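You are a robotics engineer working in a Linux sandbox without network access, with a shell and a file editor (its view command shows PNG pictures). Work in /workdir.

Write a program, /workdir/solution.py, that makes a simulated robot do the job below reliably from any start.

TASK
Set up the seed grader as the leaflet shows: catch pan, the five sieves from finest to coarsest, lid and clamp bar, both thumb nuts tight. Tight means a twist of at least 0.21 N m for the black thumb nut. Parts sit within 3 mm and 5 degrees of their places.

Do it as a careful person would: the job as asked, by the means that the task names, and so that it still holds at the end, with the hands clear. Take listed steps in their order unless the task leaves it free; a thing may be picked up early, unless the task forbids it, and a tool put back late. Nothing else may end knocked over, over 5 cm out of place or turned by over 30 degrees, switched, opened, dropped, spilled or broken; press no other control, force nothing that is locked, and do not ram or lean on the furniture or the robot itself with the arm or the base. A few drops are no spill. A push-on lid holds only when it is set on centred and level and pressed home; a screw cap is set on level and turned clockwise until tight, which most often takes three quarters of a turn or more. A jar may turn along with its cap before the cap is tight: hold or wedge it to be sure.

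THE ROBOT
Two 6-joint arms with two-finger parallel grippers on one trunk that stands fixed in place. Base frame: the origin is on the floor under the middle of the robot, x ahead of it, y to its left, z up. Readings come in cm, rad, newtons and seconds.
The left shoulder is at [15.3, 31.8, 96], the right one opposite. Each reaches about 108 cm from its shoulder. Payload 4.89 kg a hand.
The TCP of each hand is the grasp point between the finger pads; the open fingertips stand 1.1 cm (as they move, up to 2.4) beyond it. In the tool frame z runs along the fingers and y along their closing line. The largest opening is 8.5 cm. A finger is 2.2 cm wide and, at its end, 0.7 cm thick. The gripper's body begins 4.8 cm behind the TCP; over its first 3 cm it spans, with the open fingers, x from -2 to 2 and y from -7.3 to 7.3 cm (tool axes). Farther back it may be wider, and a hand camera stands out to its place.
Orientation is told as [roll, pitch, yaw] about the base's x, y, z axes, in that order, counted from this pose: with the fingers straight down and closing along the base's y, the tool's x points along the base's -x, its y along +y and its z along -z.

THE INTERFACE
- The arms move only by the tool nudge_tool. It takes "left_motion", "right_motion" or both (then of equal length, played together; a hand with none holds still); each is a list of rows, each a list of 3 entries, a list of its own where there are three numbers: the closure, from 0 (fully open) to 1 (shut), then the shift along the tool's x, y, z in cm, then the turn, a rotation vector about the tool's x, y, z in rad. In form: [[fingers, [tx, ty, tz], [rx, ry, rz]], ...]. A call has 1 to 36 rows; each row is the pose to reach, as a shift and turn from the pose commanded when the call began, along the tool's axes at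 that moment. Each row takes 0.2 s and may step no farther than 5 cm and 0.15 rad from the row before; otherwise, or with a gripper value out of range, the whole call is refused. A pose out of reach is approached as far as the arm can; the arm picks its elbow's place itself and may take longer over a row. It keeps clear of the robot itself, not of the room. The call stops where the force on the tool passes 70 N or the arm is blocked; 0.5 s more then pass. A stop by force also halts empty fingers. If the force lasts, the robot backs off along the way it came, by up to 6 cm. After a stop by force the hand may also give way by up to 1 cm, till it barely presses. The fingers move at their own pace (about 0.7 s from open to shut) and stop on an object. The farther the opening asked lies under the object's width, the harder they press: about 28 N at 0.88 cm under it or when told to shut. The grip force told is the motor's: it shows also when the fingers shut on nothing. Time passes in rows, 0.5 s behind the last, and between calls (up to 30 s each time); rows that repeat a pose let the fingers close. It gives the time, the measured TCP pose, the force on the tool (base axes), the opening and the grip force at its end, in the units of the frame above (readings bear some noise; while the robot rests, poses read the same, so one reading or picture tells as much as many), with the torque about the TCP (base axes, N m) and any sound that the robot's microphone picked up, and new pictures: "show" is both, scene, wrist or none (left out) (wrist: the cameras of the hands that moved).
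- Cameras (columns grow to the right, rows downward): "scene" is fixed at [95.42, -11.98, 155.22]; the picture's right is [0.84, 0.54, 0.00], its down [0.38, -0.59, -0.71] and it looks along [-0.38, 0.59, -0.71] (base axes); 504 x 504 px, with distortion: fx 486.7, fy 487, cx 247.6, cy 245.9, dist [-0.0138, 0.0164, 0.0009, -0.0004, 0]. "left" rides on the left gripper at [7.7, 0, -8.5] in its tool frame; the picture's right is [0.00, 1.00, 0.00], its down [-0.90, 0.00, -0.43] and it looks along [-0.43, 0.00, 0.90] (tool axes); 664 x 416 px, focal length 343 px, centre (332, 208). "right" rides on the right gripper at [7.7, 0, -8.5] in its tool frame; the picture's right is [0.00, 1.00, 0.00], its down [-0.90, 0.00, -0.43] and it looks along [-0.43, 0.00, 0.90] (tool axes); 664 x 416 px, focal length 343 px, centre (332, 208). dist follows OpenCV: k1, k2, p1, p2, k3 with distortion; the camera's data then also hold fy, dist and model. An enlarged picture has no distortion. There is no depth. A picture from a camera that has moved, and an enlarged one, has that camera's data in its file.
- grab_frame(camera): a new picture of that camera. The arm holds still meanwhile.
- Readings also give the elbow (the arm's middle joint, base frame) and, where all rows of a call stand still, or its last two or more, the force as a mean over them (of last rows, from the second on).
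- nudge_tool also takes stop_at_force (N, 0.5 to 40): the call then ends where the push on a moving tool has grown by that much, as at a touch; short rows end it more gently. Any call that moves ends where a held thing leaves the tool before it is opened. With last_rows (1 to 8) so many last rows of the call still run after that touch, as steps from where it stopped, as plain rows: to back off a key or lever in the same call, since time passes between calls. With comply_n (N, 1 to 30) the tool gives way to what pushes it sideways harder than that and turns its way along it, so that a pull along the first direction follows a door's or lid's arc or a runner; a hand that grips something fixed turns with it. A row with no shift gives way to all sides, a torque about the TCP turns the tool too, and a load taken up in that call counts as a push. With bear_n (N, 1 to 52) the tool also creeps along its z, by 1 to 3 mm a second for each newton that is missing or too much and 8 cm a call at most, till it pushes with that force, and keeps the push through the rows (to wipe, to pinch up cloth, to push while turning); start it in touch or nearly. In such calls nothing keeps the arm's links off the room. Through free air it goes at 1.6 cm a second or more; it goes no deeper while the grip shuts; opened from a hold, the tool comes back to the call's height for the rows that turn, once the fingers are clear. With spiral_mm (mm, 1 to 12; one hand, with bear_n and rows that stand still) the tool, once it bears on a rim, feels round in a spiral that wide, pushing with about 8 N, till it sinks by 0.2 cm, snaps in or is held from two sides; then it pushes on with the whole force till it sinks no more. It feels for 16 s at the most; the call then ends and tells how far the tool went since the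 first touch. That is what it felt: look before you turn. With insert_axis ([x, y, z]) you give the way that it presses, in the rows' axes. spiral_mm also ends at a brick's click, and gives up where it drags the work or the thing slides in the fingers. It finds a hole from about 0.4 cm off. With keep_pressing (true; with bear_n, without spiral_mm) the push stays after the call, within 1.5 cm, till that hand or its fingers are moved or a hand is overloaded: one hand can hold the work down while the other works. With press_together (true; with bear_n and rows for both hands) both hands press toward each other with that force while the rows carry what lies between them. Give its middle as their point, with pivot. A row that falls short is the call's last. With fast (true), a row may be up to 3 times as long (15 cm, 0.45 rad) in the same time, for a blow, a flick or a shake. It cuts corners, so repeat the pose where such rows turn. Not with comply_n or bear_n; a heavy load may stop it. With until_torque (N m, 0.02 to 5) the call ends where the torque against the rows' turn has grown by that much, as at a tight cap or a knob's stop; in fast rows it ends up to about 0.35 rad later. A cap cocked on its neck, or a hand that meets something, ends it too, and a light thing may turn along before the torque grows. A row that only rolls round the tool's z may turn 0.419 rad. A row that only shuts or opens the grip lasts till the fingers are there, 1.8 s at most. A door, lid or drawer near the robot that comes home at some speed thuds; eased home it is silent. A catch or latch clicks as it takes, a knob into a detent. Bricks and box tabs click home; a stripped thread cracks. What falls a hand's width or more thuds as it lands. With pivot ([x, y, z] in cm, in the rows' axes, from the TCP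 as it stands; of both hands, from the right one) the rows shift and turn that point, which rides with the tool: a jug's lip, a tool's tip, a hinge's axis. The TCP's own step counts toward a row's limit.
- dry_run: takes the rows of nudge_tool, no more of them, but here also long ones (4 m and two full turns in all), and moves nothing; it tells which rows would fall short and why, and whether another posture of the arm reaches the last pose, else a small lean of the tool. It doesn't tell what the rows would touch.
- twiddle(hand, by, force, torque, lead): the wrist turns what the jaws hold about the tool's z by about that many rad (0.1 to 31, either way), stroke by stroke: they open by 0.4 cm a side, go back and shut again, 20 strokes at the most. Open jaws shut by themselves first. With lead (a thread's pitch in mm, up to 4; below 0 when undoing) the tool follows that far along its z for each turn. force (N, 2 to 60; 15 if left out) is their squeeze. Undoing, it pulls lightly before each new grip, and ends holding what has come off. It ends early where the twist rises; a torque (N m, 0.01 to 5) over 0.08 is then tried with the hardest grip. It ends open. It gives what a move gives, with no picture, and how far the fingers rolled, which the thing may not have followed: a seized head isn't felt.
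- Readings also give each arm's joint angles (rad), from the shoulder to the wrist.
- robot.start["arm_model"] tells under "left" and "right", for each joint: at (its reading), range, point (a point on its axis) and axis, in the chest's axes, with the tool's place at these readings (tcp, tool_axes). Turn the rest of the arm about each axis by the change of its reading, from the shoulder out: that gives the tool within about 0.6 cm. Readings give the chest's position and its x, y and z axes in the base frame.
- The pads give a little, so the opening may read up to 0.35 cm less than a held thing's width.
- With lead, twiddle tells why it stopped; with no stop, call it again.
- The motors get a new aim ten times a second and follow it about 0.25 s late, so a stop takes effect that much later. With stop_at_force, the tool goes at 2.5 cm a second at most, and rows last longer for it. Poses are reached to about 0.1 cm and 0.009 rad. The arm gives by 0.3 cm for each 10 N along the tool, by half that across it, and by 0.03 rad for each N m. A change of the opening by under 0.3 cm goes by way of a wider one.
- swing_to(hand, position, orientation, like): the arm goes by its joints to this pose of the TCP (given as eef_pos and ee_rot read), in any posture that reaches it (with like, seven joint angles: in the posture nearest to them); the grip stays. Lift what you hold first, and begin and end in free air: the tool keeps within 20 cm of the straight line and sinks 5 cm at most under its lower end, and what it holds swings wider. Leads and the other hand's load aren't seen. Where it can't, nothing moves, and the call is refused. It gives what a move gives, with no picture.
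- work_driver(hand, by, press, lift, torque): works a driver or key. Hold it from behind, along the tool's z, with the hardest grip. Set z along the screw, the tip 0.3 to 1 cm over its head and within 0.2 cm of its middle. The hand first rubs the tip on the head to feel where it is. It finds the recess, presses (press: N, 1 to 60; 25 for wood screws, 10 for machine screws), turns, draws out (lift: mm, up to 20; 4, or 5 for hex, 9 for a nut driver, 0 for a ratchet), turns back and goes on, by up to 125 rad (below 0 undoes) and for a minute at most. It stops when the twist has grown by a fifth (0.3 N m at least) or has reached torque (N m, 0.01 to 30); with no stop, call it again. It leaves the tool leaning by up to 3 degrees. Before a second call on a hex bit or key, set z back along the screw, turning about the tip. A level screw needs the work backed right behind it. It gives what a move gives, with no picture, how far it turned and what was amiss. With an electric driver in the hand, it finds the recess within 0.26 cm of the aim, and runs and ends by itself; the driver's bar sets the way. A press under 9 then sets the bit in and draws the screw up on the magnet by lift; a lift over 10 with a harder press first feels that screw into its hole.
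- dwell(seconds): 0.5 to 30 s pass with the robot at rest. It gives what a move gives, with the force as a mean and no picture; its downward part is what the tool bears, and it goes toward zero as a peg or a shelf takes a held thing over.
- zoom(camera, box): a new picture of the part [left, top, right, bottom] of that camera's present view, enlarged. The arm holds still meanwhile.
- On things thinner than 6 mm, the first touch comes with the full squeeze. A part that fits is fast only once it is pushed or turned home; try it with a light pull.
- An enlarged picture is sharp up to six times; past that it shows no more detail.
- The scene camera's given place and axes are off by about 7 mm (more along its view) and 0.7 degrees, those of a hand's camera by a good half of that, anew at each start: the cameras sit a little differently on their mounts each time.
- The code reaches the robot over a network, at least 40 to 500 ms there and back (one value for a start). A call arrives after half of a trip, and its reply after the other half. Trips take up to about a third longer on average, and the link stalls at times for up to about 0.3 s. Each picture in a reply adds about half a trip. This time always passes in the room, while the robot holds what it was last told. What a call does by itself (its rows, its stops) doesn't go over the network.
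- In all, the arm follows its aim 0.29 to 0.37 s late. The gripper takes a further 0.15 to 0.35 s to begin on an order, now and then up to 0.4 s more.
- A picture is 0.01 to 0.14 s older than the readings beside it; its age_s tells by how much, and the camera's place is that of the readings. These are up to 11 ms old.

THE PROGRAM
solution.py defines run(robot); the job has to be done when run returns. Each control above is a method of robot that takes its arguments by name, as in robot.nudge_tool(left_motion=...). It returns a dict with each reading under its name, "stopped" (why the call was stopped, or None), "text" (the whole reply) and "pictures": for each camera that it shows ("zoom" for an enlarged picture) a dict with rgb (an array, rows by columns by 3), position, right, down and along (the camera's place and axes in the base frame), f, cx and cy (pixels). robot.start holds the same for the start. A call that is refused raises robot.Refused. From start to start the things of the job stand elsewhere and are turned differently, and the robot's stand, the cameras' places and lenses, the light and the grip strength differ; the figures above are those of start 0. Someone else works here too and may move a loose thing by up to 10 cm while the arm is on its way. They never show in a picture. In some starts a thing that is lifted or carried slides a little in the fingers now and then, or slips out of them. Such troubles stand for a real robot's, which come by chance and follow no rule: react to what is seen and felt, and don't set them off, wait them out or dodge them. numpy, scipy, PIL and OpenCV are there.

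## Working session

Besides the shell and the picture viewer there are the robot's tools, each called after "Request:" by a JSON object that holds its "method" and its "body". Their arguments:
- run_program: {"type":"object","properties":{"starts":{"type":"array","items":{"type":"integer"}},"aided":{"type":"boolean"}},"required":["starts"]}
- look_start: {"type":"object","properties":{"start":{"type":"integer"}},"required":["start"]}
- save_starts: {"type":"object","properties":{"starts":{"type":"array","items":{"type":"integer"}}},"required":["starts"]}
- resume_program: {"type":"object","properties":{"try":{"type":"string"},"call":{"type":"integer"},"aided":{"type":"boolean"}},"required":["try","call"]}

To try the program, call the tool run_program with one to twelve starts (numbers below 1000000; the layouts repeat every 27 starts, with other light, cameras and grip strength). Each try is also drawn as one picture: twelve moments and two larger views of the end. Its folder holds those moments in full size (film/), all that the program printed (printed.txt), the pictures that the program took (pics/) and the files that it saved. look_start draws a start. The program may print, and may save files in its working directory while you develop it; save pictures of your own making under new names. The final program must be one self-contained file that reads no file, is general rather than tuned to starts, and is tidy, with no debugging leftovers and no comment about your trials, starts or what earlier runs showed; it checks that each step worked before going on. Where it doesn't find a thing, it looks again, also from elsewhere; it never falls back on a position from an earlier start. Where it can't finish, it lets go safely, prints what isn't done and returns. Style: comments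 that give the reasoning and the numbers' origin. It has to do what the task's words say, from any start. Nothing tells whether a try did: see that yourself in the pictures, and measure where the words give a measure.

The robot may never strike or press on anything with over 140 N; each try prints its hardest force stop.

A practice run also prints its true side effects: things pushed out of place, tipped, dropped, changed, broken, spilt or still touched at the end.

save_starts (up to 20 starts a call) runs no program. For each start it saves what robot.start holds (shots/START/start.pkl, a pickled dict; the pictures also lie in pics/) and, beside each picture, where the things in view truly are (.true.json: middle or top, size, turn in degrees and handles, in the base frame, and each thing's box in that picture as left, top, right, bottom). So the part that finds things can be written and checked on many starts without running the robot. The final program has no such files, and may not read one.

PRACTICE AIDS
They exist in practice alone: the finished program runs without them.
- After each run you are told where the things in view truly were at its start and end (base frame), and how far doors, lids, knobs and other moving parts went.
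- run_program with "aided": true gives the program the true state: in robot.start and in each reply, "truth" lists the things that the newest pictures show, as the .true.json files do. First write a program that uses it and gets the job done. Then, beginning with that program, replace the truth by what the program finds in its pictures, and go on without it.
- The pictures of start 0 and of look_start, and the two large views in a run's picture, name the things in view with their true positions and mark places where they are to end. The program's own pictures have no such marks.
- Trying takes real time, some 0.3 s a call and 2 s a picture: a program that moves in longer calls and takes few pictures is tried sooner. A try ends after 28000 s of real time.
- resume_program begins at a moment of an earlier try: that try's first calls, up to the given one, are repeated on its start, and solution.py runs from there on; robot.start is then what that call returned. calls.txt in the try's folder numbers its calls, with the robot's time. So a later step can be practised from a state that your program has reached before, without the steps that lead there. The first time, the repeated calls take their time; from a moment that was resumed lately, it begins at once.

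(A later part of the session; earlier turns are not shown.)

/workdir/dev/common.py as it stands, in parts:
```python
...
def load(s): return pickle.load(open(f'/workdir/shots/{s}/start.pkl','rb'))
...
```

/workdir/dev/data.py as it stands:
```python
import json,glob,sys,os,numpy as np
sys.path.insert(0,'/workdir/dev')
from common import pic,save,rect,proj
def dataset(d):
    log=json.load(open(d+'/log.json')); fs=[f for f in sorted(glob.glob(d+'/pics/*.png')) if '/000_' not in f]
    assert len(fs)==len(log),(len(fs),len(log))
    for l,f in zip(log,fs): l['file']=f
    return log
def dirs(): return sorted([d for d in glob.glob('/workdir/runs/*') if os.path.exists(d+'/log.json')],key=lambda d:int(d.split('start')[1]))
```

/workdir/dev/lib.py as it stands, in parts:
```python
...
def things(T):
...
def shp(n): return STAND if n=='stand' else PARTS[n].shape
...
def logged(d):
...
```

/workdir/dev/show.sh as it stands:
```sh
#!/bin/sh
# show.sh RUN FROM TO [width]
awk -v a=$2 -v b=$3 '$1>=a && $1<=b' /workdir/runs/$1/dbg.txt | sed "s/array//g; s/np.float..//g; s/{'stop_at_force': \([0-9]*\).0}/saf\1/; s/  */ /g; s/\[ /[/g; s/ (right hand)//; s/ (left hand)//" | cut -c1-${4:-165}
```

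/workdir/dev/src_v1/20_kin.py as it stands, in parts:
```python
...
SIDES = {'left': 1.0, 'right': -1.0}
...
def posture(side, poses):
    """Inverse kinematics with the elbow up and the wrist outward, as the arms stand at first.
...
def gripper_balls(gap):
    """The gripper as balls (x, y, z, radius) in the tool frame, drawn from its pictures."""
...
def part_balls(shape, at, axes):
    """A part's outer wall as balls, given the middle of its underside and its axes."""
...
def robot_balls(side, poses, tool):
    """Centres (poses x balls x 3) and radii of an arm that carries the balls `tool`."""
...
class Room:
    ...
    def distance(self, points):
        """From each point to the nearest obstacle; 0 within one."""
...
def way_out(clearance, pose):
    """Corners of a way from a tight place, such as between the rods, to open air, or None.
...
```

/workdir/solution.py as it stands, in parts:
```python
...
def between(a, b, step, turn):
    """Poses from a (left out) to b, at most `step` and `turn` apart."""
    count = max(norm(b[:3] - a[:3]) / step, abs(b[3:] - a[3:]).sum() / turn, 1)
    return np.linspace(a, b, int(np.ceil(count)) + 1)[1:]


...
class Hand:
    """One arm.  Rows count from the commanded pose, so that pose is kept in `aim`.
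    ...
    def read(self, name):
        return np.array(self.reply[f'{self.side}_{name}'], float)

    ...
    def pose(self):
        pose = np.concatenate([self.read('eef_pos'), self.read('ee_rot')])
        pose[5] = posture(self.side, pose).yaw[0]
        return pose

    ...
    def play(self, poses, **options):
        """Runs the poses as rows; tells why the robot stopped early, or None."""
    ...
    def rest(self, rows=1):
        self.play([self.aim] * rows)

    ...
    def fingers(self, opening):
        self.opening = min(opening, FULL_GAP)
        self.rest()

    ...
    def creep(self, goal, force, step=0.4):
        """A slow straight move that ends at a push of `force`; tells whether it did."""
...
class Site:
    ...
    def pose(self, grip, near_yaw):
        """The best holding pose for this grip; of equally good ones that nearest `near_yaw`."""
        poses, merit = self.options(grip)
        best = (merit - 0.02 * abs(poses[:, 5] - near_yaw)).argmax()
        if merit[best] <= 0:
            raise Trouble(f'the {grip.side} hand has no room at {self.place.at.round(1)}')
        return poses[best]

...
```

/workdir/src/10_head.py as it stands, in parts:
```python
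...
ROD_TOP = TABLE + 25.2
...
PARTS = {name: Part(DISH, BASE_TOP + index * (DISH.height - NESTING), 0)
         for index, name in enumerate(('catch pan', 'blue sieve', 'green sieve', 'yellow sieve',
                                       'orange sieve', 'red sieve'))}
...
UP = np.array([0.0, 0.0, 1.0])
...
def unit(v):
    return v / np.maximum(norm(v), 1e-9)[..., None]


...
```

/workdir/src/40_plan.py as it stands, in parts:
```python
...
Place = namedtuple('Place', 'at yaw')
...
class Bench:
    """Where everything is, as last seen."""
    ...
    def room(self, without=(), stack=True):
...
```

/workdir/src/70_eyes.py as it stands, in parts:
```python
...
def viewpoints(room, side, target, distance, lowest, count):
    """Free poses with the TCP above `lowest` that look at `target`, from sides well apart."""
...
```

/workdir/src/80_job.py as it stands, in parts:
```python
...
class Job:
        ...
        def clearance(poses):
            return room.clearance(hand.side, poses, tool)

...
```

```bash
cd /workdir && dev/show.sh 025_start2 210 313 135 | awk 'NR<12 || /stopped/ || NR%1==0' | grep -v " 3 \[\| 4 \[" | cut -c1-125 | head -70
```

```text
210 LOAD clamp bar [0. 0. 0.] 0.0 sup [0.86 0.87] TRUE-est (([0.03, 0. , -0. ]), 0)
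211 l t 446.2 10 [49.92 44.46 99.13 -0.01 0.7 -1.01] e [-0.11 -0.09 -0.01] F [-0.8 0. -1.5] T [0.01 -0.03 -0.01] g 2.6 
212 LOAD clamp bar [0. 0. 0.] 0.0 sup [0.84 0.87] TRUE-est (([-0.02, -0.06, 0.01]), 0)
213 l t 448.8 9 [62.17 50.45 104.86 -0.01 0.7 -0.54] e [-0.12 0.1 0.02] F [0.1 0.2 -1.5] T [-0.02 0. 0. ] g 2.6 
214 LOAD clamp bar [0. 0. 0.] 0.0 sup [0.86 0.86] TRUE-est (([-0.01, -0.07, -0.02]), 0)
215 l t 450.6 5 [62.26 50.4 103.06 -0. 0.69 -0.54] e [-0.03 0.05 0.02] F [0.2 1. -0.8] T [-0.02 0.02 0.04] g 2.6 saf7 
216 LOAD clamp bar [0. 0. 0.] 0.0 sup [0.86 0.87] TRUE-est (([-0.04, -0.04, -0.02]), 0)
218 l t 457.6 31 [62.25 50.31 99.96 0.01 0.7 -0.53] e [-0.03 -0.02 -0. ] F [-1. 0.7 0.5] T [0. 0.04 0. ] g 2.6 saf4 stopped i
220 l t 460.6 12 [62.21 50.38 99.94 -0. 0.7 -0.54] e [-0.03 0.04 -0. ] F [0. -0.6 -0.4] T [0.04 0.09 0.03] g 2.6 saf4 stopped
222 l t 463.7 12 [62.33 50.32 99.92 -0. 0.71 -0.54] e [0.02 0.02 -0. ] F [0.8 0.1 0.8] T [0.07 0.13 0.02] g 2.6 saf4 stopped 
224 l t 466.7 11 [62.31 50.32 99.95 0. 0.7 -0.53] e [-0. -0.01 0. ] F [-0.6 -0.8 0.1] T [-0.01 0.05 0.09] g 2.6 saf4 stopped 
226 l t 469.4 12 [62.17 50.37 99.98 0. 0.7 -0.53] e [-0.02 0.01 0. ] F [0.2 -0.7 0.1] T [0.01 0.1 0.01] g 2.6 saf4 stopped in
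228 l t 471.8 2 [62.33 50.31 100.2 0. 0.7 -0.53] e [-0.01 0.01 -0.04] F [-1.7 -2.1 -0.9] T [-0.02 0.08 -0.12] g 2.6 
229 l t 472.6 1 [62.33 50.31 100.2 0. 0.7 -0.53] e [0.03 0.03 -0.02] F [-1.5 -0.9 -1.2] T [-0.04 0.04 -0.13] g 2.6 
230 l t 474.2 12 [62.31 50.31 100.01 0. 0.69 -0.52] e [0.01 0.03 -0. ] F [0.3 -0.4 0.5] T [-0.07 -0.11 -0.05] g 2.6 saf4 stop
232 l t 476.6 2 [62.21 50.34 100.34 0. 0.69 -0.54] e [-0.03 -0.03 0.02] F [-1.4 -1.8 -1.6] T [-0.05 0.02 0.17] g 2.6 
233 l t 477.4 1 [62.2 50.33 100.32 0. 0.69 -0.54] e [-0.01 -0.02 0.04] F [-0.9 -1.4 -1. ] T [-0.05 0.04 0.12] g 2.6 
234 l t 479.1 13 [62.21 50.35 99.95 0. 0.7 -0.54] e [0. -0. 0.] F [-0.5 -0.6 -0.3] T [0.04 0.04 0.01] g 2.6 saf4 stopped in r
236 l t 482.1 12 [62.29 50.27 99.92 0. 0.7 -0.54] e [0.06 -0. -0. ] F [-1.2 -1. 0.1] T [0.01 0.06 0.02] g 2.6 saf4 stopped in
238 l t 484.8 10 [62.31 50.33 99.91 0.01 0.7 -0.53] e [0.03 0.03 0. ] F [-1.2 -1.2 -0.2] T [0.01 0.02 -0.01] g 2.6 saf4 stopp
240 l t 487.1 2 [62.22 50.34 100.16 0. 0.7 -0.53] e [0.01 -0.01 -0.02] F [-0.6 -3.2 -0.5] T [-0.05 0.01 -0.13] g 2.6 
241 l t 488.0 1 [62.23 50.35 100.21 0.01 0.7 -0.52] e [0.03 0.05 0.03] F [-1.7 -1.3 -1.2] T [-0.01 0.08 -0.08] g 2.6 
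242 l t 489.5 12 [62.21 50.35 100.03 0.01 0.69 -0.52] e [0.01 0.05 0. ] F [-0.2 -0.5 -0.9] T [0. 0.01 -0.02] g 2.6 saf4 stopp
244 l t 491.8 2 [62.3 50.29 100.32 0. 0.7 -0.54] e [-0.01 0.03 -0.01] F [-1.8 -1.1 -1.2] T [-0.03 0.03 0.2 ] g 2.6 
245 l t 492.7 1 [62.28 50.27 100.31 0.01 0.7 -0.54] e [0.01 0.02 0.02] F [-0.9 -0.8 -0.4] T [-0.03 0.05 0.15] g 2.6 
246 l t 494.2 13 [62.29 50.24 100.04 0.01 0.69 -0.54] e [0.02 -0.01 -0. ] F [-1.2 -0.4 0.5] T [-0.08 -0.05 0.06] g 2.6 saf4 s
248 l t 497.1 12 [62.31 50.29 100.06 0. 0.7 -0.54] e [0.01 -0.07 0. ] F [0.2 -0.9 -1.8] T [-0.01 -0.05 -0.02] g 2.6 saf4 stop
250 l t 500.1 13 [62.26 50.28 100.03 0.01 0.69 -0.51] e [0.03 -0.01 -0. ] F [-0.4 -0.1 0.8] T [-0.03 -0.11 -0.01] g 2.6 saf4 
252 l t 502.4 2 [62.32 50.32 100.26 0. 0.7 -0.53] e [-0.04 0.01 -0.04] F [-2.1 -1.2 -2.3] T [-0.05 0.06 0.02] g 2.6 
253 l t 503.5 1 [62.3 50.29 100.22 0. 0.7 -0.54] e [-0. -0.02 -0.01] F [-1. -1.2 -0.9] T [0.01 0.04 0.06] g 2.6 
254 l t 504.9 12 [62.31 50.3 100.03 -0. 0.7 -0.54] e [0.01 -0.01 0. ] F [-0.7 0.4 0.2] T [-0.03 -0.05 0.06] g 2.6 saf4 stoppe
256 l t 507.5 2 [62.22 50.31 100.34 0. 0.7 -0.54] e [-0.02 -0.09 0.08] F [-1.9 -4.6 -0.2] T [-0.08 0.04 0.29] g 2.6 
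257 l t 508.3 1 [62.2 50.28 100.34 0. 0.7 -0.54] e [-0.01 -0.05 0.08] F [-2. -2.1 -0.7] T [-0.05 0.04 0.12] g 2.6 
258 l t 510.1 12 [62.19 50.29 99.92 0. 0.7 -0.55] e [-0.02 -0.04 0. ] F [-1.1 -1.3 0.4] T [-0.02 0.06 0.09] g 2.6 saf4 stoppe
260 l t 512.5 2 [62.29 50.25 100.24 0. 0.7 -0.54] e [0.01 0.02 0.01] F [-1.2 2.1 -1.1] T [0.01 0.03 -0.02] g 2.6 
261 l t 513.4 1 [62.28 50.25 100.21 0. 0.7 -0.54] e [0.04 -0.03 0.02] F [-0.8 0.1 -1.3] T [-0.01 -0.01 0. ] g 2.6 
262 l t 514.9 12 [62.28 50.26 100.03 0. 0.69 -0.54] e [0.04 -0.02 -0. ] F [-0.1 0.1 0.3] T [-0.04 -0.1 0. ] g 2.6 saf4 stoppe
264 l t 517.2 2 [62.31 50.28 100.17 0. 0.7 -0.53] e [-0.03 -0.07 -0.08] F [-2.5 -1.3 -2. ] T [0. 0.07 -0.17] g 2.6 
265 l t 518.1 1 [62.32 50.29 100.18 0. 0.7 -0.53] e [0.04 -0.05 -0.01] F [-0.9 -2.9 -1.9] T [-0.01 0.03 -0.21] g 2.6 
266 l t 519.5 12 [62.3 50.31 100.06 0. 0.7 -0.53] e [0.02 -0.03 0. ] F [-0.5 0.4 -0.1] T [-0.01 -0.04 0.01] g 2.6 saf4 stoppe
268 l t 521.9 2 [62.22 50.32 100.34 0. 0.7 -0.53] e [0.03 -0.01 -0.01] F [-1.2 -1.5 -2. ] T [-0.06 0.04 0.09] g 2.6 
269 l t 522.7 1 [62.22 50.32 100.34 0. 0.7 -0.53] e [0.06 0.01 0.04] F [-1.5 -1.8 -1.9] T [0.01 0.01 0.11] g 2.6 
270 l t 524.6 13 [62.2 50.36 99.94 0.01 0.7 -0.53] e [0.04 0.05 -0. ] F [-0.4 0.1 -0.7] T [0. 0.09 0.02] g 2.6 saf4 stopped i
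272 l t 527.4 2 [62.22 50.3 100.07 0. 0.69 -0.54] e [-0.02 0.01 0.02] F [-0.6 -2.6 -1.1] T [-0.07 0.01 0.18] g 2.6 
273 l t 528.2 1 [62.22 50.3 100.07 0. 0.69 -0.54] e [-0.01 0.05 0.04] F [-0.6 -2.4 -2.4] T [-0.07 -0.02 0.17] g 2.6 
274 l t 529.5 10 [62.21 50.3 100.01 0.01 0.7 -0.54] e [-0.02 0.05 0. ] F [0.3 -1.6 0.1] T [0.03 0.05 0.05] g 2.6 saf4 stopped
276 l t 532.0 2 [62.25 50.4 100.21 0. 0.7 -0.53] e [-0.01 -0.03 -0.05] F [-1.8 -4.1 -2.9] T [-0.04 0.06 -0.19] g 2.6 
277 l t 532.9 1 [62.25 50.4 100.19 0. 0.7 -0.53] e [0.03 0.03 -0. ] F [-2.6 -3.7 -0.7] T [-0.08 0.01 -0.21] g 2.6 
278 l t 534.4 12 [62.22 50.39 100. 0. 0.7 -0.53] e [-0. 0.02 0. ] F [-0.1 -1.3 0. ] T [-0.04 0.01 -0.05] g 2.6 saf4 stopped i
280 l t 536.5 10 [62.21 50.4 100. 0. 0.7 -0.53] e [-0.01 0.03 0. ] F [0.2 -0.3 0.2] T [-0.01 0.05 -0.01] g 2.6 saf4 stopped i
282 l t 538.9 2 [62.27 50.33 100.02 0. 0.69 -0.53] e [-0. -0.04 -0.05] F [-1.4 -4.1 -0.9] T [-0.13 0.09 0.27] g 2.6 
283 l t 539.8 1 [62.26 50.34 100.02 0. 0.7 -0.53] e [0.01 0.03 -0.04] F [-1.2 -3.4 -2.1] T [-0.12 0.08 0.29] g 2.6 
284 l t 541.1 11 [62.2 50.34 99.91 0.01 0.7 -0.54] e [-0.05 0.03 0. ] F [-0.9 -1.1 -0.7] T [-0.02 0.09 0.09] g 2.6 saf4 stopp
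286 l t 543.4 2 [62.22 50.34 99.98 0. 0.69 -0.54] e [0. -0.01 -0.05] F [-1.9 -1.2 -1.4] T [-0.03 0.07 0.18] g 2.6 
287 l t 544.3 1 [62.16 50.37 99.96 0. 0.69 -0.54] e [-0.01 0.03 -0.03] F [-1.1 -2.4 -1.6] T [-0.04 0.04 0.16] g 2.6 
288 l t 545.6 10 [62.17 50.35 99.9 0.01 0.7 -0.54] e [-0. 0.01 0. ] F [-0.4 -1.3 -0.3] T [0.02 0.07 0.07] g 2.6 saf4 stopped 
290 l t 548.5 12 [62.28 50.3 99.98 0.01 0.69 -0.52] e [-0.03 0.04 -0. ] F [-1. -0.3 -0.5] T [-0.06 -0.03 -0.04] g 2.6 saf4 st
292 l t 551.1 2 [62.31 50.33 100.18 0.01 0.69 -0.53] e [-0.03 -0.04 0.03] F [-0.1 -0.2 -2.4] T [0.04 -0.01 0.01] g 2.6 
293 l t 552.0 1 [62.3 50.34 100.15 0.01 0.69 -0.53] e [-0.02 -0.03 0.06] F [0.1 -0.3 -1.9] T [-0.01 0.02 0.01] g 2.6 
294 l t 553.3 11 [62.3 50.34 100. 0.01 0.69 -0.53] e [-0.02 -0.03 -0. ] F [-0.1 -0.2 0.1] T [-0.03 -0.07 0.01] g 2.6 saf4 sto
296 l t 555.7 2 [62.14 50.29 100.34 0.01 0.69 -0.55] e [-0.01 0.01 0.03] F [0.7 -0.3 -2.8] T [-0.03 -0.01 0.26] g 2.6 
297 l t 556.5 1 [62.13 50.29 100.34 0.01 0.69 -0.55] e [-0.01 0. 0.1 ] F [0. -0.4 0.1] T [-0.05 0.02 0.48] g 2.6 
298 l t 558.0 12 [62.11 50.32 100. 0.01 0.69 -0.56] e [-0.03 0.03 -0. ] F [0.9 0.1 -0.8] T [0.05 0.06 0.32] g 2.6 saf4 stoppe
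300 l t 560.5 2 [62.29 50.27 100.2 0. 0.69 -0.54] e [0.01 -0.01 0.05] F [-0.5 0.3 -0.8] T [0.02 -0.02 0. ] g 2.6 
301 l t 561.3 1 [62.29 50.29 100.17 0. 0.69 -0.54] e [0.02 0. 0.04] F [0.6 0. -1.3] T [-0.02 0.02 0.04] g 2.6 
302 l t 562.6 11 [62.28 50.32 100.03 0. 0.69 -0.54] e [0.01 0.03 0. ] F [-0.5 -0.1 -0.7] T [0.02 -0.01 -0.02] g 2.6 saf4 stop
304 l t 565.1 2 [62.26 50.38 100.15 -0.01 0.7 -0.54] e [0.01 0.02 0.01] F [-1.7 -2.3 -1.2] T [-0.03 0.03 -0.12] g 2.6 
305 l t 566.0 1 [62.25 50.36 100.13 -0.01 0.7 -0.54] e [0.03 0.03 0.02] F [-0.3 -1.9 -0.9] T [-0.02 -0.01 -0.07] g 2.6 
306 l t 567.4 11 [62.26 50.33 100. 0. 0.69 -0.53] e [0.04 0. -0. ] F [-0.3 -0.3 -0.1] T [-0.04 -0.04 0. ] g 2.6 saf4 stopped 
308 l t 569.7 2 [62.26 50.26 100.23 0. 0.69 -0.54] e [0.01 0.04 -0.04] F [-1.3 0.2 -1.3] T [0. 0.02 0.03] g 2.6 
```

```bash
cd /workdir && grep -A1 STOCK runs/025_start2/dbg.txt | sed -n 4,5p | cut -c1-250;  grep -A1 STOCK runs/025_start12/dbg.txt | sed -n 4,5p | cut -c1-250; cat >> dev/lib.py <<'EOF'
def bench_of(l):
    b=Bench(); b.stand=Place(np.array(l['stand'][:3]),l['stand'][3]); b.loose={n:Place(np.array(p[:3]),p[3]) for n,p in l['loose'].items()}
    b.fitted={n:PARTS[n].level for n in l['fitted']}; b.area=np.array([[0,-100],[200,-100],[200,100],[0,100.]]); return b
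def tool_of(l):
    ld=l['load'][l['cam']]; sh=shp(ld[0]); return np.vstack([gripper_balls(sh.width),part_balls(sh,np.array(ld[1]),np.array(ld[2]))])
EOF
cd dev && cat > t.py <<'EOF'
from lib import *
L=logged('/workdir/runs/025_start1'); l=[l for l in L if l['n']==76][0]
b=bench_of(l); room=b.room(); tool=tool_of(l); p=np.array(l['poses']['right'])
cl=lambda q: room.clearance('right',q,tool)
print(p,cl(p),posture('right',p)[:3])
w=way_out(cl,p); print(np.array(w))
q=np.array([85.85,-4.85,90.22,0.01,-0.02,2.72])
print(cl(np.linspace(p,q,10))); print(cl(np.linspace(p,w[1],20)))
c,r=robot_balls('right',q,tool); d=room.distance(c[0])-r; k=d.argmin(); print(d[k],tool[k-26])
EOF
python3 t.py
```

```text
341 STOCK 9 stand [62.18 50.46 74.  ] 149.32 {'left': array([ 0.24,  0.27,  0.22,  0.01, -0.17, -0.31]), 'scene': array([ 0.03,  0.04, -1.45, -1.18, -0.05, -0.13])}
341     {'first nut': array([64.66, 31.35]), 'second nut': array([77.68, 41.91])}
261 STOCK 9 stand [67.81 59.79 74.  ] 112.71 {'left': array([ 0.08,  0.28,  0.99, -0.05, -0.1 , -0.04]), 'scene': array([-0.14,  0.1 , -0.25, -0.85, -0.35, -0.48])}
261     {'first nut': array([84.34, 54.78]), 'second nut': array([58.42, 32.91])}
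[88.4  -4.51 89.74  0.    0.01  2.55] [-9.] (array([0.22]), array([2.27]), array([2.55]))
[[88.4  -4.51 89.74  0.    0.01  2.55]
 [81.42 -4.94 90.6   0.   -0.05  3.09]]
[-9.    1.28  1.19  0.87  0.58  0.31  0.09 -0.06 -0.11 -0.31]
[-9.    1.25  0.94  0.51  0.12 -0.17 -0.27 -0.47 -0.65 -0.65 -0.63 -0.65 -0.65 -0.34  0.18  0.7   1.22  1.75  2.27  2.78]
-0.3103079438209534 [-0.8  -6.34 -6.07  0.65]
```

```bash
cd /workdir && cat > dev/one.py <<'EOF'
np.set_printoptions(precision=2,suppress=True,linewidth=200)
def run(robot):
    h=Hand(robot,'left'); h.opening=2.2; f=open('dbg.txt','w')
    r=robot.grab_frame(camera='left')
    print([x for x in r['truth'] if 'nut' in x['name'] or 'stand' in x['name']],file=f)
    def t(tag):
        T=h.reply['truth']
        print(tag,np.degrees(h.pose[5]).round(1),'F',h.read('force'),'T',h.read('wrist_torque'),h.gap,h.read('finger_force'),[(x['centre'][2],x['yaw']) for x in T if 'stand' in x['name'] or 'nut' in x['name']],(h.reply['stopped'] or '')[:150],[x for x in h.reply['text'].split('\n') if not x.startswith(('left','right','chest','time_s','hardest','stop'))],file=f,flush=True)
    for k in range(2):
        s=h.aim
        h.play(between(s,s-(0,0,0,0,0,1.0),1,.06),until_torque=.25); t('stop')
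        for i in range(12):
            h.play([h.aim-(0,0,0,0,0,.05)]*4); t('step')
            if i%3==2: h.rest(3); t('  rest')
        h.fingers(4.6); t('open'); h.creep(s,7); h.fingers(0); t('shut')
    print(h.reply['text'],file=f)
EOF
cat src/[1-3]*.py dev/one.py > solution.py
```

```text
(no output)
```

Request:
{"method": "resume_program", "body": {"try": "025_start1", "call": 471, "aided": true}}

```text
start 1: the program ran to its end; ended at 1327 s after 41 calls; force stops 0; side effects: sieve nut is still touched; picture: runs/026_start1/film.png
truly, at the start (base frame, cm): seed grader stand middle [88.2, -5.0, 86.6], turned -78.0 degrees; catch pan middle [95.6, 16.3, 75.6], turned 164.0 degrees; blue sieve middle [87.5, -22.7, 75.6], turned -79.0 degrees; green sieve middle [84.5, 15.3, 75.6], turned 172.0 degrees; yellow sieve middle [70.6, -38.5, 75.6], turned 176.0 degrees; orange sieve middle [66.9, -5.2, 75.6], turned -159.0 degrees; red sieve middle [68.3, -27.1, 75.6], turned 12.0 degrees; white sieve lid middle [66.9, 9.2, 75.2], turned -14.0 degrees; clamp bar middle [76.2, 0.2, 74.6], turned -82.0 degrees; black thumb nut middle [95.8, -29.3, 74.9], turned -53.0 degrees; black thumb nut middle [67.5, -18.3, 74.9], turned 42.0 degrees; grey cage middle [77.5, 38.5, 76.1], turned -90.0 degrees; grey cage middle [84.0, 38.5, 76.1], turned -90.0 degrees; orange nozzle middle [75.5, 48.2, 76.8], turned -90.0 degrees; grey cage middle [90.5, 38.5, 76.1], turned -90.0 degrees
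truly, at the end (base frame, cm): seed grader stand middle [88.0, -4.6, 86.6], turned -77.0 degrees; catch pan middle [88.0, -4.5, 80.0], turned -150.0 degrees; blue sieve middle [88.0, -4.6, 82.6], turned -78.0 degrees; green sieve middle [88.1, -4.6, 85.2], turned 173.0 degrees; yellow sieve middle [88.0, -4.6, 87.8], turned 177.0 degrees; orange sieve middle [88.0, -4.6, 90.4], turned -161.0 degrees; red sieve middle [88.0, -4.6, 93.0], turned 14.0 degrees; white sieve lid middle [87.9, -4.5, 95.2], turned -12.0 degrees; clamp bar middle [88.1, -4.6, 97.2], turned -77.0 degrees; black thumb nut middle [89.4, -10.6, 99.5], turned -49.0 degrees; black thumb nut middle [86.6, 1.4, 98.7], turned 6.0 degrees; leaflet middle [113.9, 4.3, 87.3], turned -90.0 degrees; grey cage middle [84.0, 38.5, 76.1], turned -90.0 degrees; grey cage middle [90.5, 38.5, 76.1], turned -90.0 degrees
```

```bash
cd /workdir && cat runs/026*/dbg.txt | cut -c1-900
```

```text
[{'name': 'seed grader stand', 'centre': [88.0, -4.6, 86.6], 'size': [17.0, 11.5, 25.2], 'yaw': -77.0, 'tilt': 0, 'foot_top_z': [74.0, 99.2]}, {'name': 'black thumb nut', 'centre': [89.4, -10.6, 99.5], 'size': [3.2, 3.2, 1.9], 'yaw': -49.0, 'tilt': 0, 'foot_top_z': [98.5, 100.4]}, {'name': 'black thumb nut', 'centre': [86.6, 1.4, 98.7], 'size': [3.2, 3.2, 1.9], 'yaw': 50.0, 'tilt': 0, 'foot_top_z': [97.8, 99.7]}]
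stop 13.0 F [-0.1 -3.   0.1] T [ 0.12 -0.08 -0.26] 3.08 29.2 [(86.6, -77.0), (99.5, -49.0), (98.7, 28.0)] stopped in row 7 (left hand): the torque grew by the amount asked; the commanded pose is now the measured one []
step 10.9 F [ 1.1  3.4 -0.1] T [0.35 0.01 0.26] 3.08 28.3 [(86.6, -77.0), (99.5, -49.0), (98.7, 26.0)]  []
step 8.1 F [-0.7  2.1  2.2] T [-0.2   0.08  0.24] 3.08 28.4 [(86.6, -77.0), (99.5, -49.0), (98.7, 24.0)]  []
step 5.2 F [ 0.7 -2.9 -1.1] T [ 0.04 -0.16  0.19] 3.08 28.2 [(86.6, -77.0), (99.5, -49.0), (98.7, 21.0)]  []
  rest 5.0 F [-1.   1.1  0.7] T [-0.45  0.1   0.07] 3.08 28.3 [(86.6, -77.0), (99.5, -49.0), (98.7, 21.0)]  []
step 2.4 F [ 0.4 -3.2  0.3] T [ 0.03 -0.11  0.31] 3.15 27.9 [(86.6, -77.0), (99.5, -49.0), (98.7, 19.0)]  []
step -0.4 F [ 0.8  1.1 -0.7] T [ 0.01 -0.19  0.29] 3.15 28.0 [(86.6, -77.0), (99.5, -49.0), (98.7, 16.0)]  []
step -3.1 F [2.1 3.9 1.7] T [ 0.28 -0.05  0.52] 3.15 28.7 [(86.6, -77.0), (99.5, -49.0), (98.7, 14.0)]  []
  rest -3.5 F [0.1 1.7 0. ] T [ 0.18 -0.15  0.17] 3.15 28.4 [(86.6, -77.0), (99.5, -49.0), (98.7, 14.0)]  []
step -5.9 F [0.7 2.9 0.3] T [ 0.28 -0.08  0.37] 3.15 28.1 [(86.6, -77.0), (99.5, -49.0), (98.7, 13.0)]  []
step -8.9 F [-0.6  3.3  0.3] T [ 0.29 -0.1   0.38] 3.15 29.4 [(86.6, -77.0), (99.5, -49.0), (98.7, 12.0)]  []
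step -11.9 F [ 0.5  5.3 -0.4] T [ 0.24 -0.02  0.35] 3.15 30.1 [(86.6, -77.0), (99.5, -49.0), (98.7, 12.0)]  []
  rest -12.1 F [0.1 3.4 0.2] T [ 0.3  -0.06  0.19] 3.15 30.2 [(86.6, -77.0), (99.5, -49.0), (98.7, 12.0)]  []
step -14.8 F [ 1.3  6.1 -0.2] T [-0.02  0.06  0.35] 3.19 31.2 [(86.6, -77.0), (99.5, -49.0), (98.7, 12.0)]  []
step -17.7 F [-1.5  6.5  0.2] T [-0.08  0.11  0.29] 3.19 30.9 [(86.6, -77.0), (99.5, -49.0), (98.7, 11.0)]  []
step -20.4 F [ 1.   4.8 -0.9] T [ 0.23 -0.01  0.26] 3.19 30.5 [(86.6, -77.0), (99.5, -49.0), (98.7, 11.0)]  []
  rest -20.6 F [-0.2  3.2 -0.5] T [ 0.01 -0.05  0.05] 3.19 30.8 [(86.6, -77.0), (99.5, -49.0), (98.7, 11.0)]  []
open -20.7 F [ 1.1  0.3 -0.4] T [0.01 0.   0.04] 4.6 0.1 [(86.6, -77.0), (99.5, -49.0), (98.7, 11.0)]  []
shut 34.7 F [ 2.6 -3.   0.3] T [ 0.1  -0.03 -0.12] 3.18 34.4 [(86.6, -77.0), (99.5, -49.0), (98.7, 11.0)]  []
stop 27.7 F [-2.5  0.4 -0.9] T [-0.2   0.01 -0.33] 3.07 35.0 [(86.6, -77.0), (99.5, -49.0), (98.7, 11.0)] stopped in row 3 (left hand): the torque grew by the amount asked; the commanded pose is now the measured one []
step 26.6 F [ 4.  -1.2 -0.4] T [ 0.17 -0.15  0.38] 3.07 34.8 [(86.6, -77.0), (99.5, -49.0), (98.7, 11.0)]  []
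step 23.6 F [ 2.1 -1.2  0.7] T [-0.46 -0.07  0.37] 3.1 34.4 [(86.6, -77.0), (99.5, -49.0), (98.7, 11.0)]  []
step 20.9 F [3.6 1.5 0.8] T [-0.21 -0.03  0.59] 3.1 35.4 [(86.6, -77.0), (99.5, -49.0), (98.7, 9.0)]  []
  rest 20.5 F [5.5 0.1 0.7] T [ 0.53 -0.05  0.42] 3.1 34.7 [(86.6, -77.0), (99.5, -49.0), (98.7, 8.0)]  []
step 18.3 F [ 4.4 -0.8  0.8] T [ 0.46 -0.08  0.57] 3.1 34.8 [(86.6, -77.0), (99.5, -49.0), (98.7, 7.0)]  []
step 14.9 F [ 4.3 -0.8 -0.3] T [ 0.02 -0.16  0.31] 3.15 34.9 [(86.6, -77.0), (99.5, -49.0), (98.7, 7.0)]  []
step 12.0 F [-0.5  1.2  0.3] T [-0.22 -0.04  0.27] 3.15 35.1 [(86.6, -77.0), (99.5, -49.0), (98.7, 6.0)]  []
  rest 11.7 F [1.  2.9 0.5] T [0.35 0.06 0.34] 3.15 34.8 [(86.6, -77.0), (99.5, -49.0), (98.7, 6.0)]  []
step 9.1 F [-3.4  3.9 -0.2] T [-0.18  0.    0.26] 3.19 34.9 [(86.6, -77.0), (99.5, -49.0), (98.7, 6.0)]  []
step 6.0 F [-3.   6.2  0.2] T [0.01 0.05 0.38] 3.19 34.9 [(86.6, -77.0), (99.5, -49.0), (98.7, 6.0)]  []
step 3.3 F [ 0.1 -0.1 -0.5] T [ 0.18 -0.06  0.19] 3.19 34.1 [(86.6, -77.0), (99.5, -49.0), (98.7, 6.0)]  []
  rest 3.0 F [-2.8  1.   0.5] T [-0.19  0.08  0.08] 3.19 34.7 [(86.6, -77.0), (99.5, -49.0), (98.7, 6.0)]  []
step 0.2 F [ 2.  -1.5 -0.8] T [ 0.25 -0.03  0.18] 3.15 35.1 [(86.6, -77.0), (99.5, -49.0), (98.7, 6.0)]  []
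step -2.7 F [ 2.3 -2.2  0.1] T [ 0.24 -0.07  0.13] 3.15 35.7 [(86.6, -77.0), (99.5, -49.0), (98.7, 6.0)]  []
step -6.0 F [ 3.  -2.1  0.1] T [ 0.38 -0.04 -0.02] 3.11 34.8 [(86.6, -77.0), (99.5, -49.0), (98.7, 6.0)]  []
  rest -6.1 F [ 2.  -2.6  0.4] T [ 0.44 -0.04 -0.17] 3.11 34.9 [(86.6, -77.0), (99.5, -49.0), (98.7, 6.0)]  []
open -6.1 F [-0.1  0.4  0.1] T [ 0.    0.   -0.02] 4.6 0.1 [(86.6, -77.0), (99.5, -49.0), (98.7, 6.0)]  []
shut 35.3 F [ 2.7 -0.6 -0.2] T [ 0.22  0.02 -0.02] 3.2 34.4 [(86.6, -77.0), (99.5, -49.0), (98.7, 6.0)]  []
time_s: 1327.0
left_eef_pos: [86.53, 1.4, 100.84]
left_ee_rot: [-0.012, -0.347, 0.616]
left_force: [2.7, -0.6, -0.2]
left_mean force: [0.17, -0.18, 0.22]
left_wrist_torque: [0.22, 0.02, -0.02]
left_finger_gap: 3.2
left_finger_force: 34.4
left_joint angles: [0.394, 1.033, 0.0, 0.44, 1.674, 1.855, 0.979]
left_elbow: [39.26, 27.05, 117.68]
right_eef_pos: [43.86, -41.95, 111.98]
right_ee_rot: [0.0, -0.002, 0.0]
right_force: [-0.7, -0.1, 0.5]
right_mean force: [-0.22, 0.02, -0.15]
right_wrist_torque: [0.0, 0.03, 0.0]
right_finger_gap: 4.65
right_finger_force: 0.1
right_joint angles: [-0.361, -0.332, 0.0, 1.902, 1.573, 1.571, -0.361]
right_elbow: [-6.84, -36.3, 136.4]
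left joints allow a turn about the tool's z of: [4.014, -2.094]
chest position: [-0.01, 0.0, 96.01]
chest axes: [[1.0, 0.0, 0.0], [0.0, 1.0, 0.0], [0.0, 0.0, 1.0]]
```

```bash
cd /workdir && ls -l --time-style=full-iso src/80_job.py runs/025_start*/film.png runs/025_start*/solution.py dev/show.sh dev/t.py dev/one.py runs/026*/film.png | awk '{print $7,$9}'; ls runs/025_start1/pics | wc -l; du -sh runs; df -h . | tail -1
```

```text
20:31:53.157974294 dev/one.py
20:30:50.141971636 dev/show.sh
20:31:14.742633653 dev/t.py
00:00:00.000000000 runs/025_start1/film.png
19:50:44.956556906 runs/025_start1/solution.py
00:00:00.000000000 runs/025_start12/film.png
19:50:45.538087602 runs/025_start12/solution.py
00:00:00.000000000 runs/025_start2/film.png
19:50:46.029709424 runs/025_start2/solution.py
00:00:00.000000000 runs/025_start5/film.png
19:50:44.763966319 runs/025_start5/solution.py
00:00:00.000000000 runs/026_start1/film.png
19:45:33.965857072 src/80_job.py
264
861M	runs
/dev/vda        252G  2.4G   79G   3% /
```

```bash
cd /workdir && grep -o "\['right hand out of reach.*" runs/025_start5/dbg.txt | head -2; cd dev; cat >> lib.py <<'EOF'
def true_bench(s):
    T={}
    for f in glob.glob(f'/workdir/shots/{s}/pics/*.true.json'):
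        j=json.load(open(f))
        for t in (j if isinstance(j,list) else j['things']): T[(t['name'],tuple(t['centre']))]=t
    P=things(list(T.values())); b=Bench(); b.stand=P.pop('stand'); b.loose=P; return b
EOF
cat > t.py <<'EOF'
from lib import *
for s in range(27):
    b=true_bench(s); out=[]
    for side in SIDES:
        m=b.stand.at; ahead=unit(m*(1,1,0))
        far=[len(viewpoints(b.room(),side,m-8*ahead+w*18*SIDES[side]*np.cross(UP,ahead),48,ROD_TOP+10,1)) for w in (1,-1)]
        near=viewpoints(b.room(),side,m+19*UP,21,ROD_TOP+6,3)
        out.append((side[0],far,np.degrees([p[5] for p in near]).round(),np.degrees([p[4] for p in near]).round()))
    print(s,len(b.loose),*out[0],*out[1])
EOF
python3 t.py
```

```text
['right hand out of reach, approached as far as the arm can: row 1 (row 1: joint 6 at its end (1 is at the shoulder); short by 0.1 cm and 0.052 rad)']
['right hand out of reach, approached as far as the arm can: row 1 (row 1: joint 6 at its end (1 is at the shoulder); short by 0.1 cm and 0.052 rad)']
0 10 l [1, 1] [-70.  30. 140.] [0. 0. 0.] r [1, 0] [] []
1 10 l [1, 1] [-150.  -20.   90.] [ 30. -20.  30.] r [1, 1] [-90.  20. 140.] [ 20. -10.  15.]
2 10 l [1, 1] [-80.  30. 130.] [0. 0. 0.] r [1, 1] [] []
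3 10 l [1, 1] [-160.  -30.   90.] [ 20. -15.  25.] r [1, 1] [-90.  10. 120.] [ 0. -5.  5.]
4 10 l [1, 1] [-160.  -30.   80.] [ 25. -20.  35.] r [1, 1] [-90.  10. 120.] [0. 0. 0.]
5 10 l [1, 1] [-160.  -20.   90.] [ 30. -20.  30.] r [1, 1] [-90.  10. 110.] [0. 0. 0.]
6 10 l [1, 1] [-160.  -30.  100.] [ 30. -20.  30.] r [1, 1] [-90.  10. 140.] [ 15. -10.  10.]
7 10 l [1, 1] [-150.  -30.   90.] [ 35. -20.  30.] r [1, 1] [-90.  20. 130.] [ 15. -10.  15.]
8 10 l [1, 1] [-150.  -30.   90.] [ 40. -20.  35.] r [1, 1] [-90.  10. 120.] [ 5. -5. 20.]
9 10 l [1, 1] [-140.  -30.   80.] [ 30. -15.  30.] r [1, 1] [-90.  10. 130.] [ 5. -5.  5.]
10 10 l [1, 1] [-150.  -20.  100.] [ 30. -20.  25.] r [1, 1] [-90.  20. 140.] [ 20. -10.  20.]
11 10 l [1, 1] [-150.  -30.   90.] [ 30. -20.  30.] r [1, 1] [-90.  10. 140.] [ 15. -10.  10.]
12 10 l [1, 1] [-80.  20. 130.] [0. 0. 0.] r [1, 0] [] []
13 10 l [1, 1] [-170.  -30.  110.] [ 35. -30.  30.] r [1, 1] [-100.   10.  130.] [ 15. -10.  20.]
14 10 l [1, 1] [-150.  -30.   90.] [ 30. -15.  25.] r [1, 1] [-90.  20. 130.] [ 5. -5. 10.]
15 10 l [1, 1] [-80.  30. 130.] [0. 0. 0.] r [1, 0] [] []
16 10 l [1, 1] [-160.  -20.  110.] [ 30. -25.  25.] r [1, 1] [-100.   10.  140.] [ 25. -15.  30.]
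17 10 l [1, 1] [-160.  -20.   90.] [ 25. -20.  30.] r [1, 1] [-90.  10. 120.] [ 0. -5.  0.]
18 10 l [1, 1] [-150.  -30.   90.] [ 40. -20.  40.] r [1, 1] [-90.  10. 140.] [ 25. -15.  20.]
19 10 l [1, 1] [-150.  -30.   90.] [ 35. -20.  35.] r [1, 1] [-90.  10. 140.] [ 20. -10.  20.]
20 10 l [1, 1] [-160.  -30.  100.] [ 35. -25.  35.] r [1, 1] [-110.   10.  140.] [ 15. -15.  25.]
21 10 l [1, 1] [-80.  20. 120.] [0. 0. 0.] r [1, 0] [] []
22 10 l [1, 1] [-90.  10. 120.] [0. 0. 0.] r [1, 1] [] []
23 10 l [1, 1] [-150.  -30.   90.] [ 30. -20.  30.] r [1, 1] [-90.  10. 130.] [ 10. -10.  15.]
24 10 l [1, 1] [-160.  -30.   90.] [ 25. -20.  30.] r [1, 1] [-90.  20. 130.] [ 15. -10.  15.]
25 10 l [1, 1] [-170.  -20.   90.] [ 35. -30.  45.] r [1, 1] [-100.    0.  120.] [ 5. -5.  5.]
26 10 l [1, 1] [-150.  -30.  100.] [ 35. -20.  25.] r [1, 1] [-90.  10. 130.] [ 15. -10.  20.]
```

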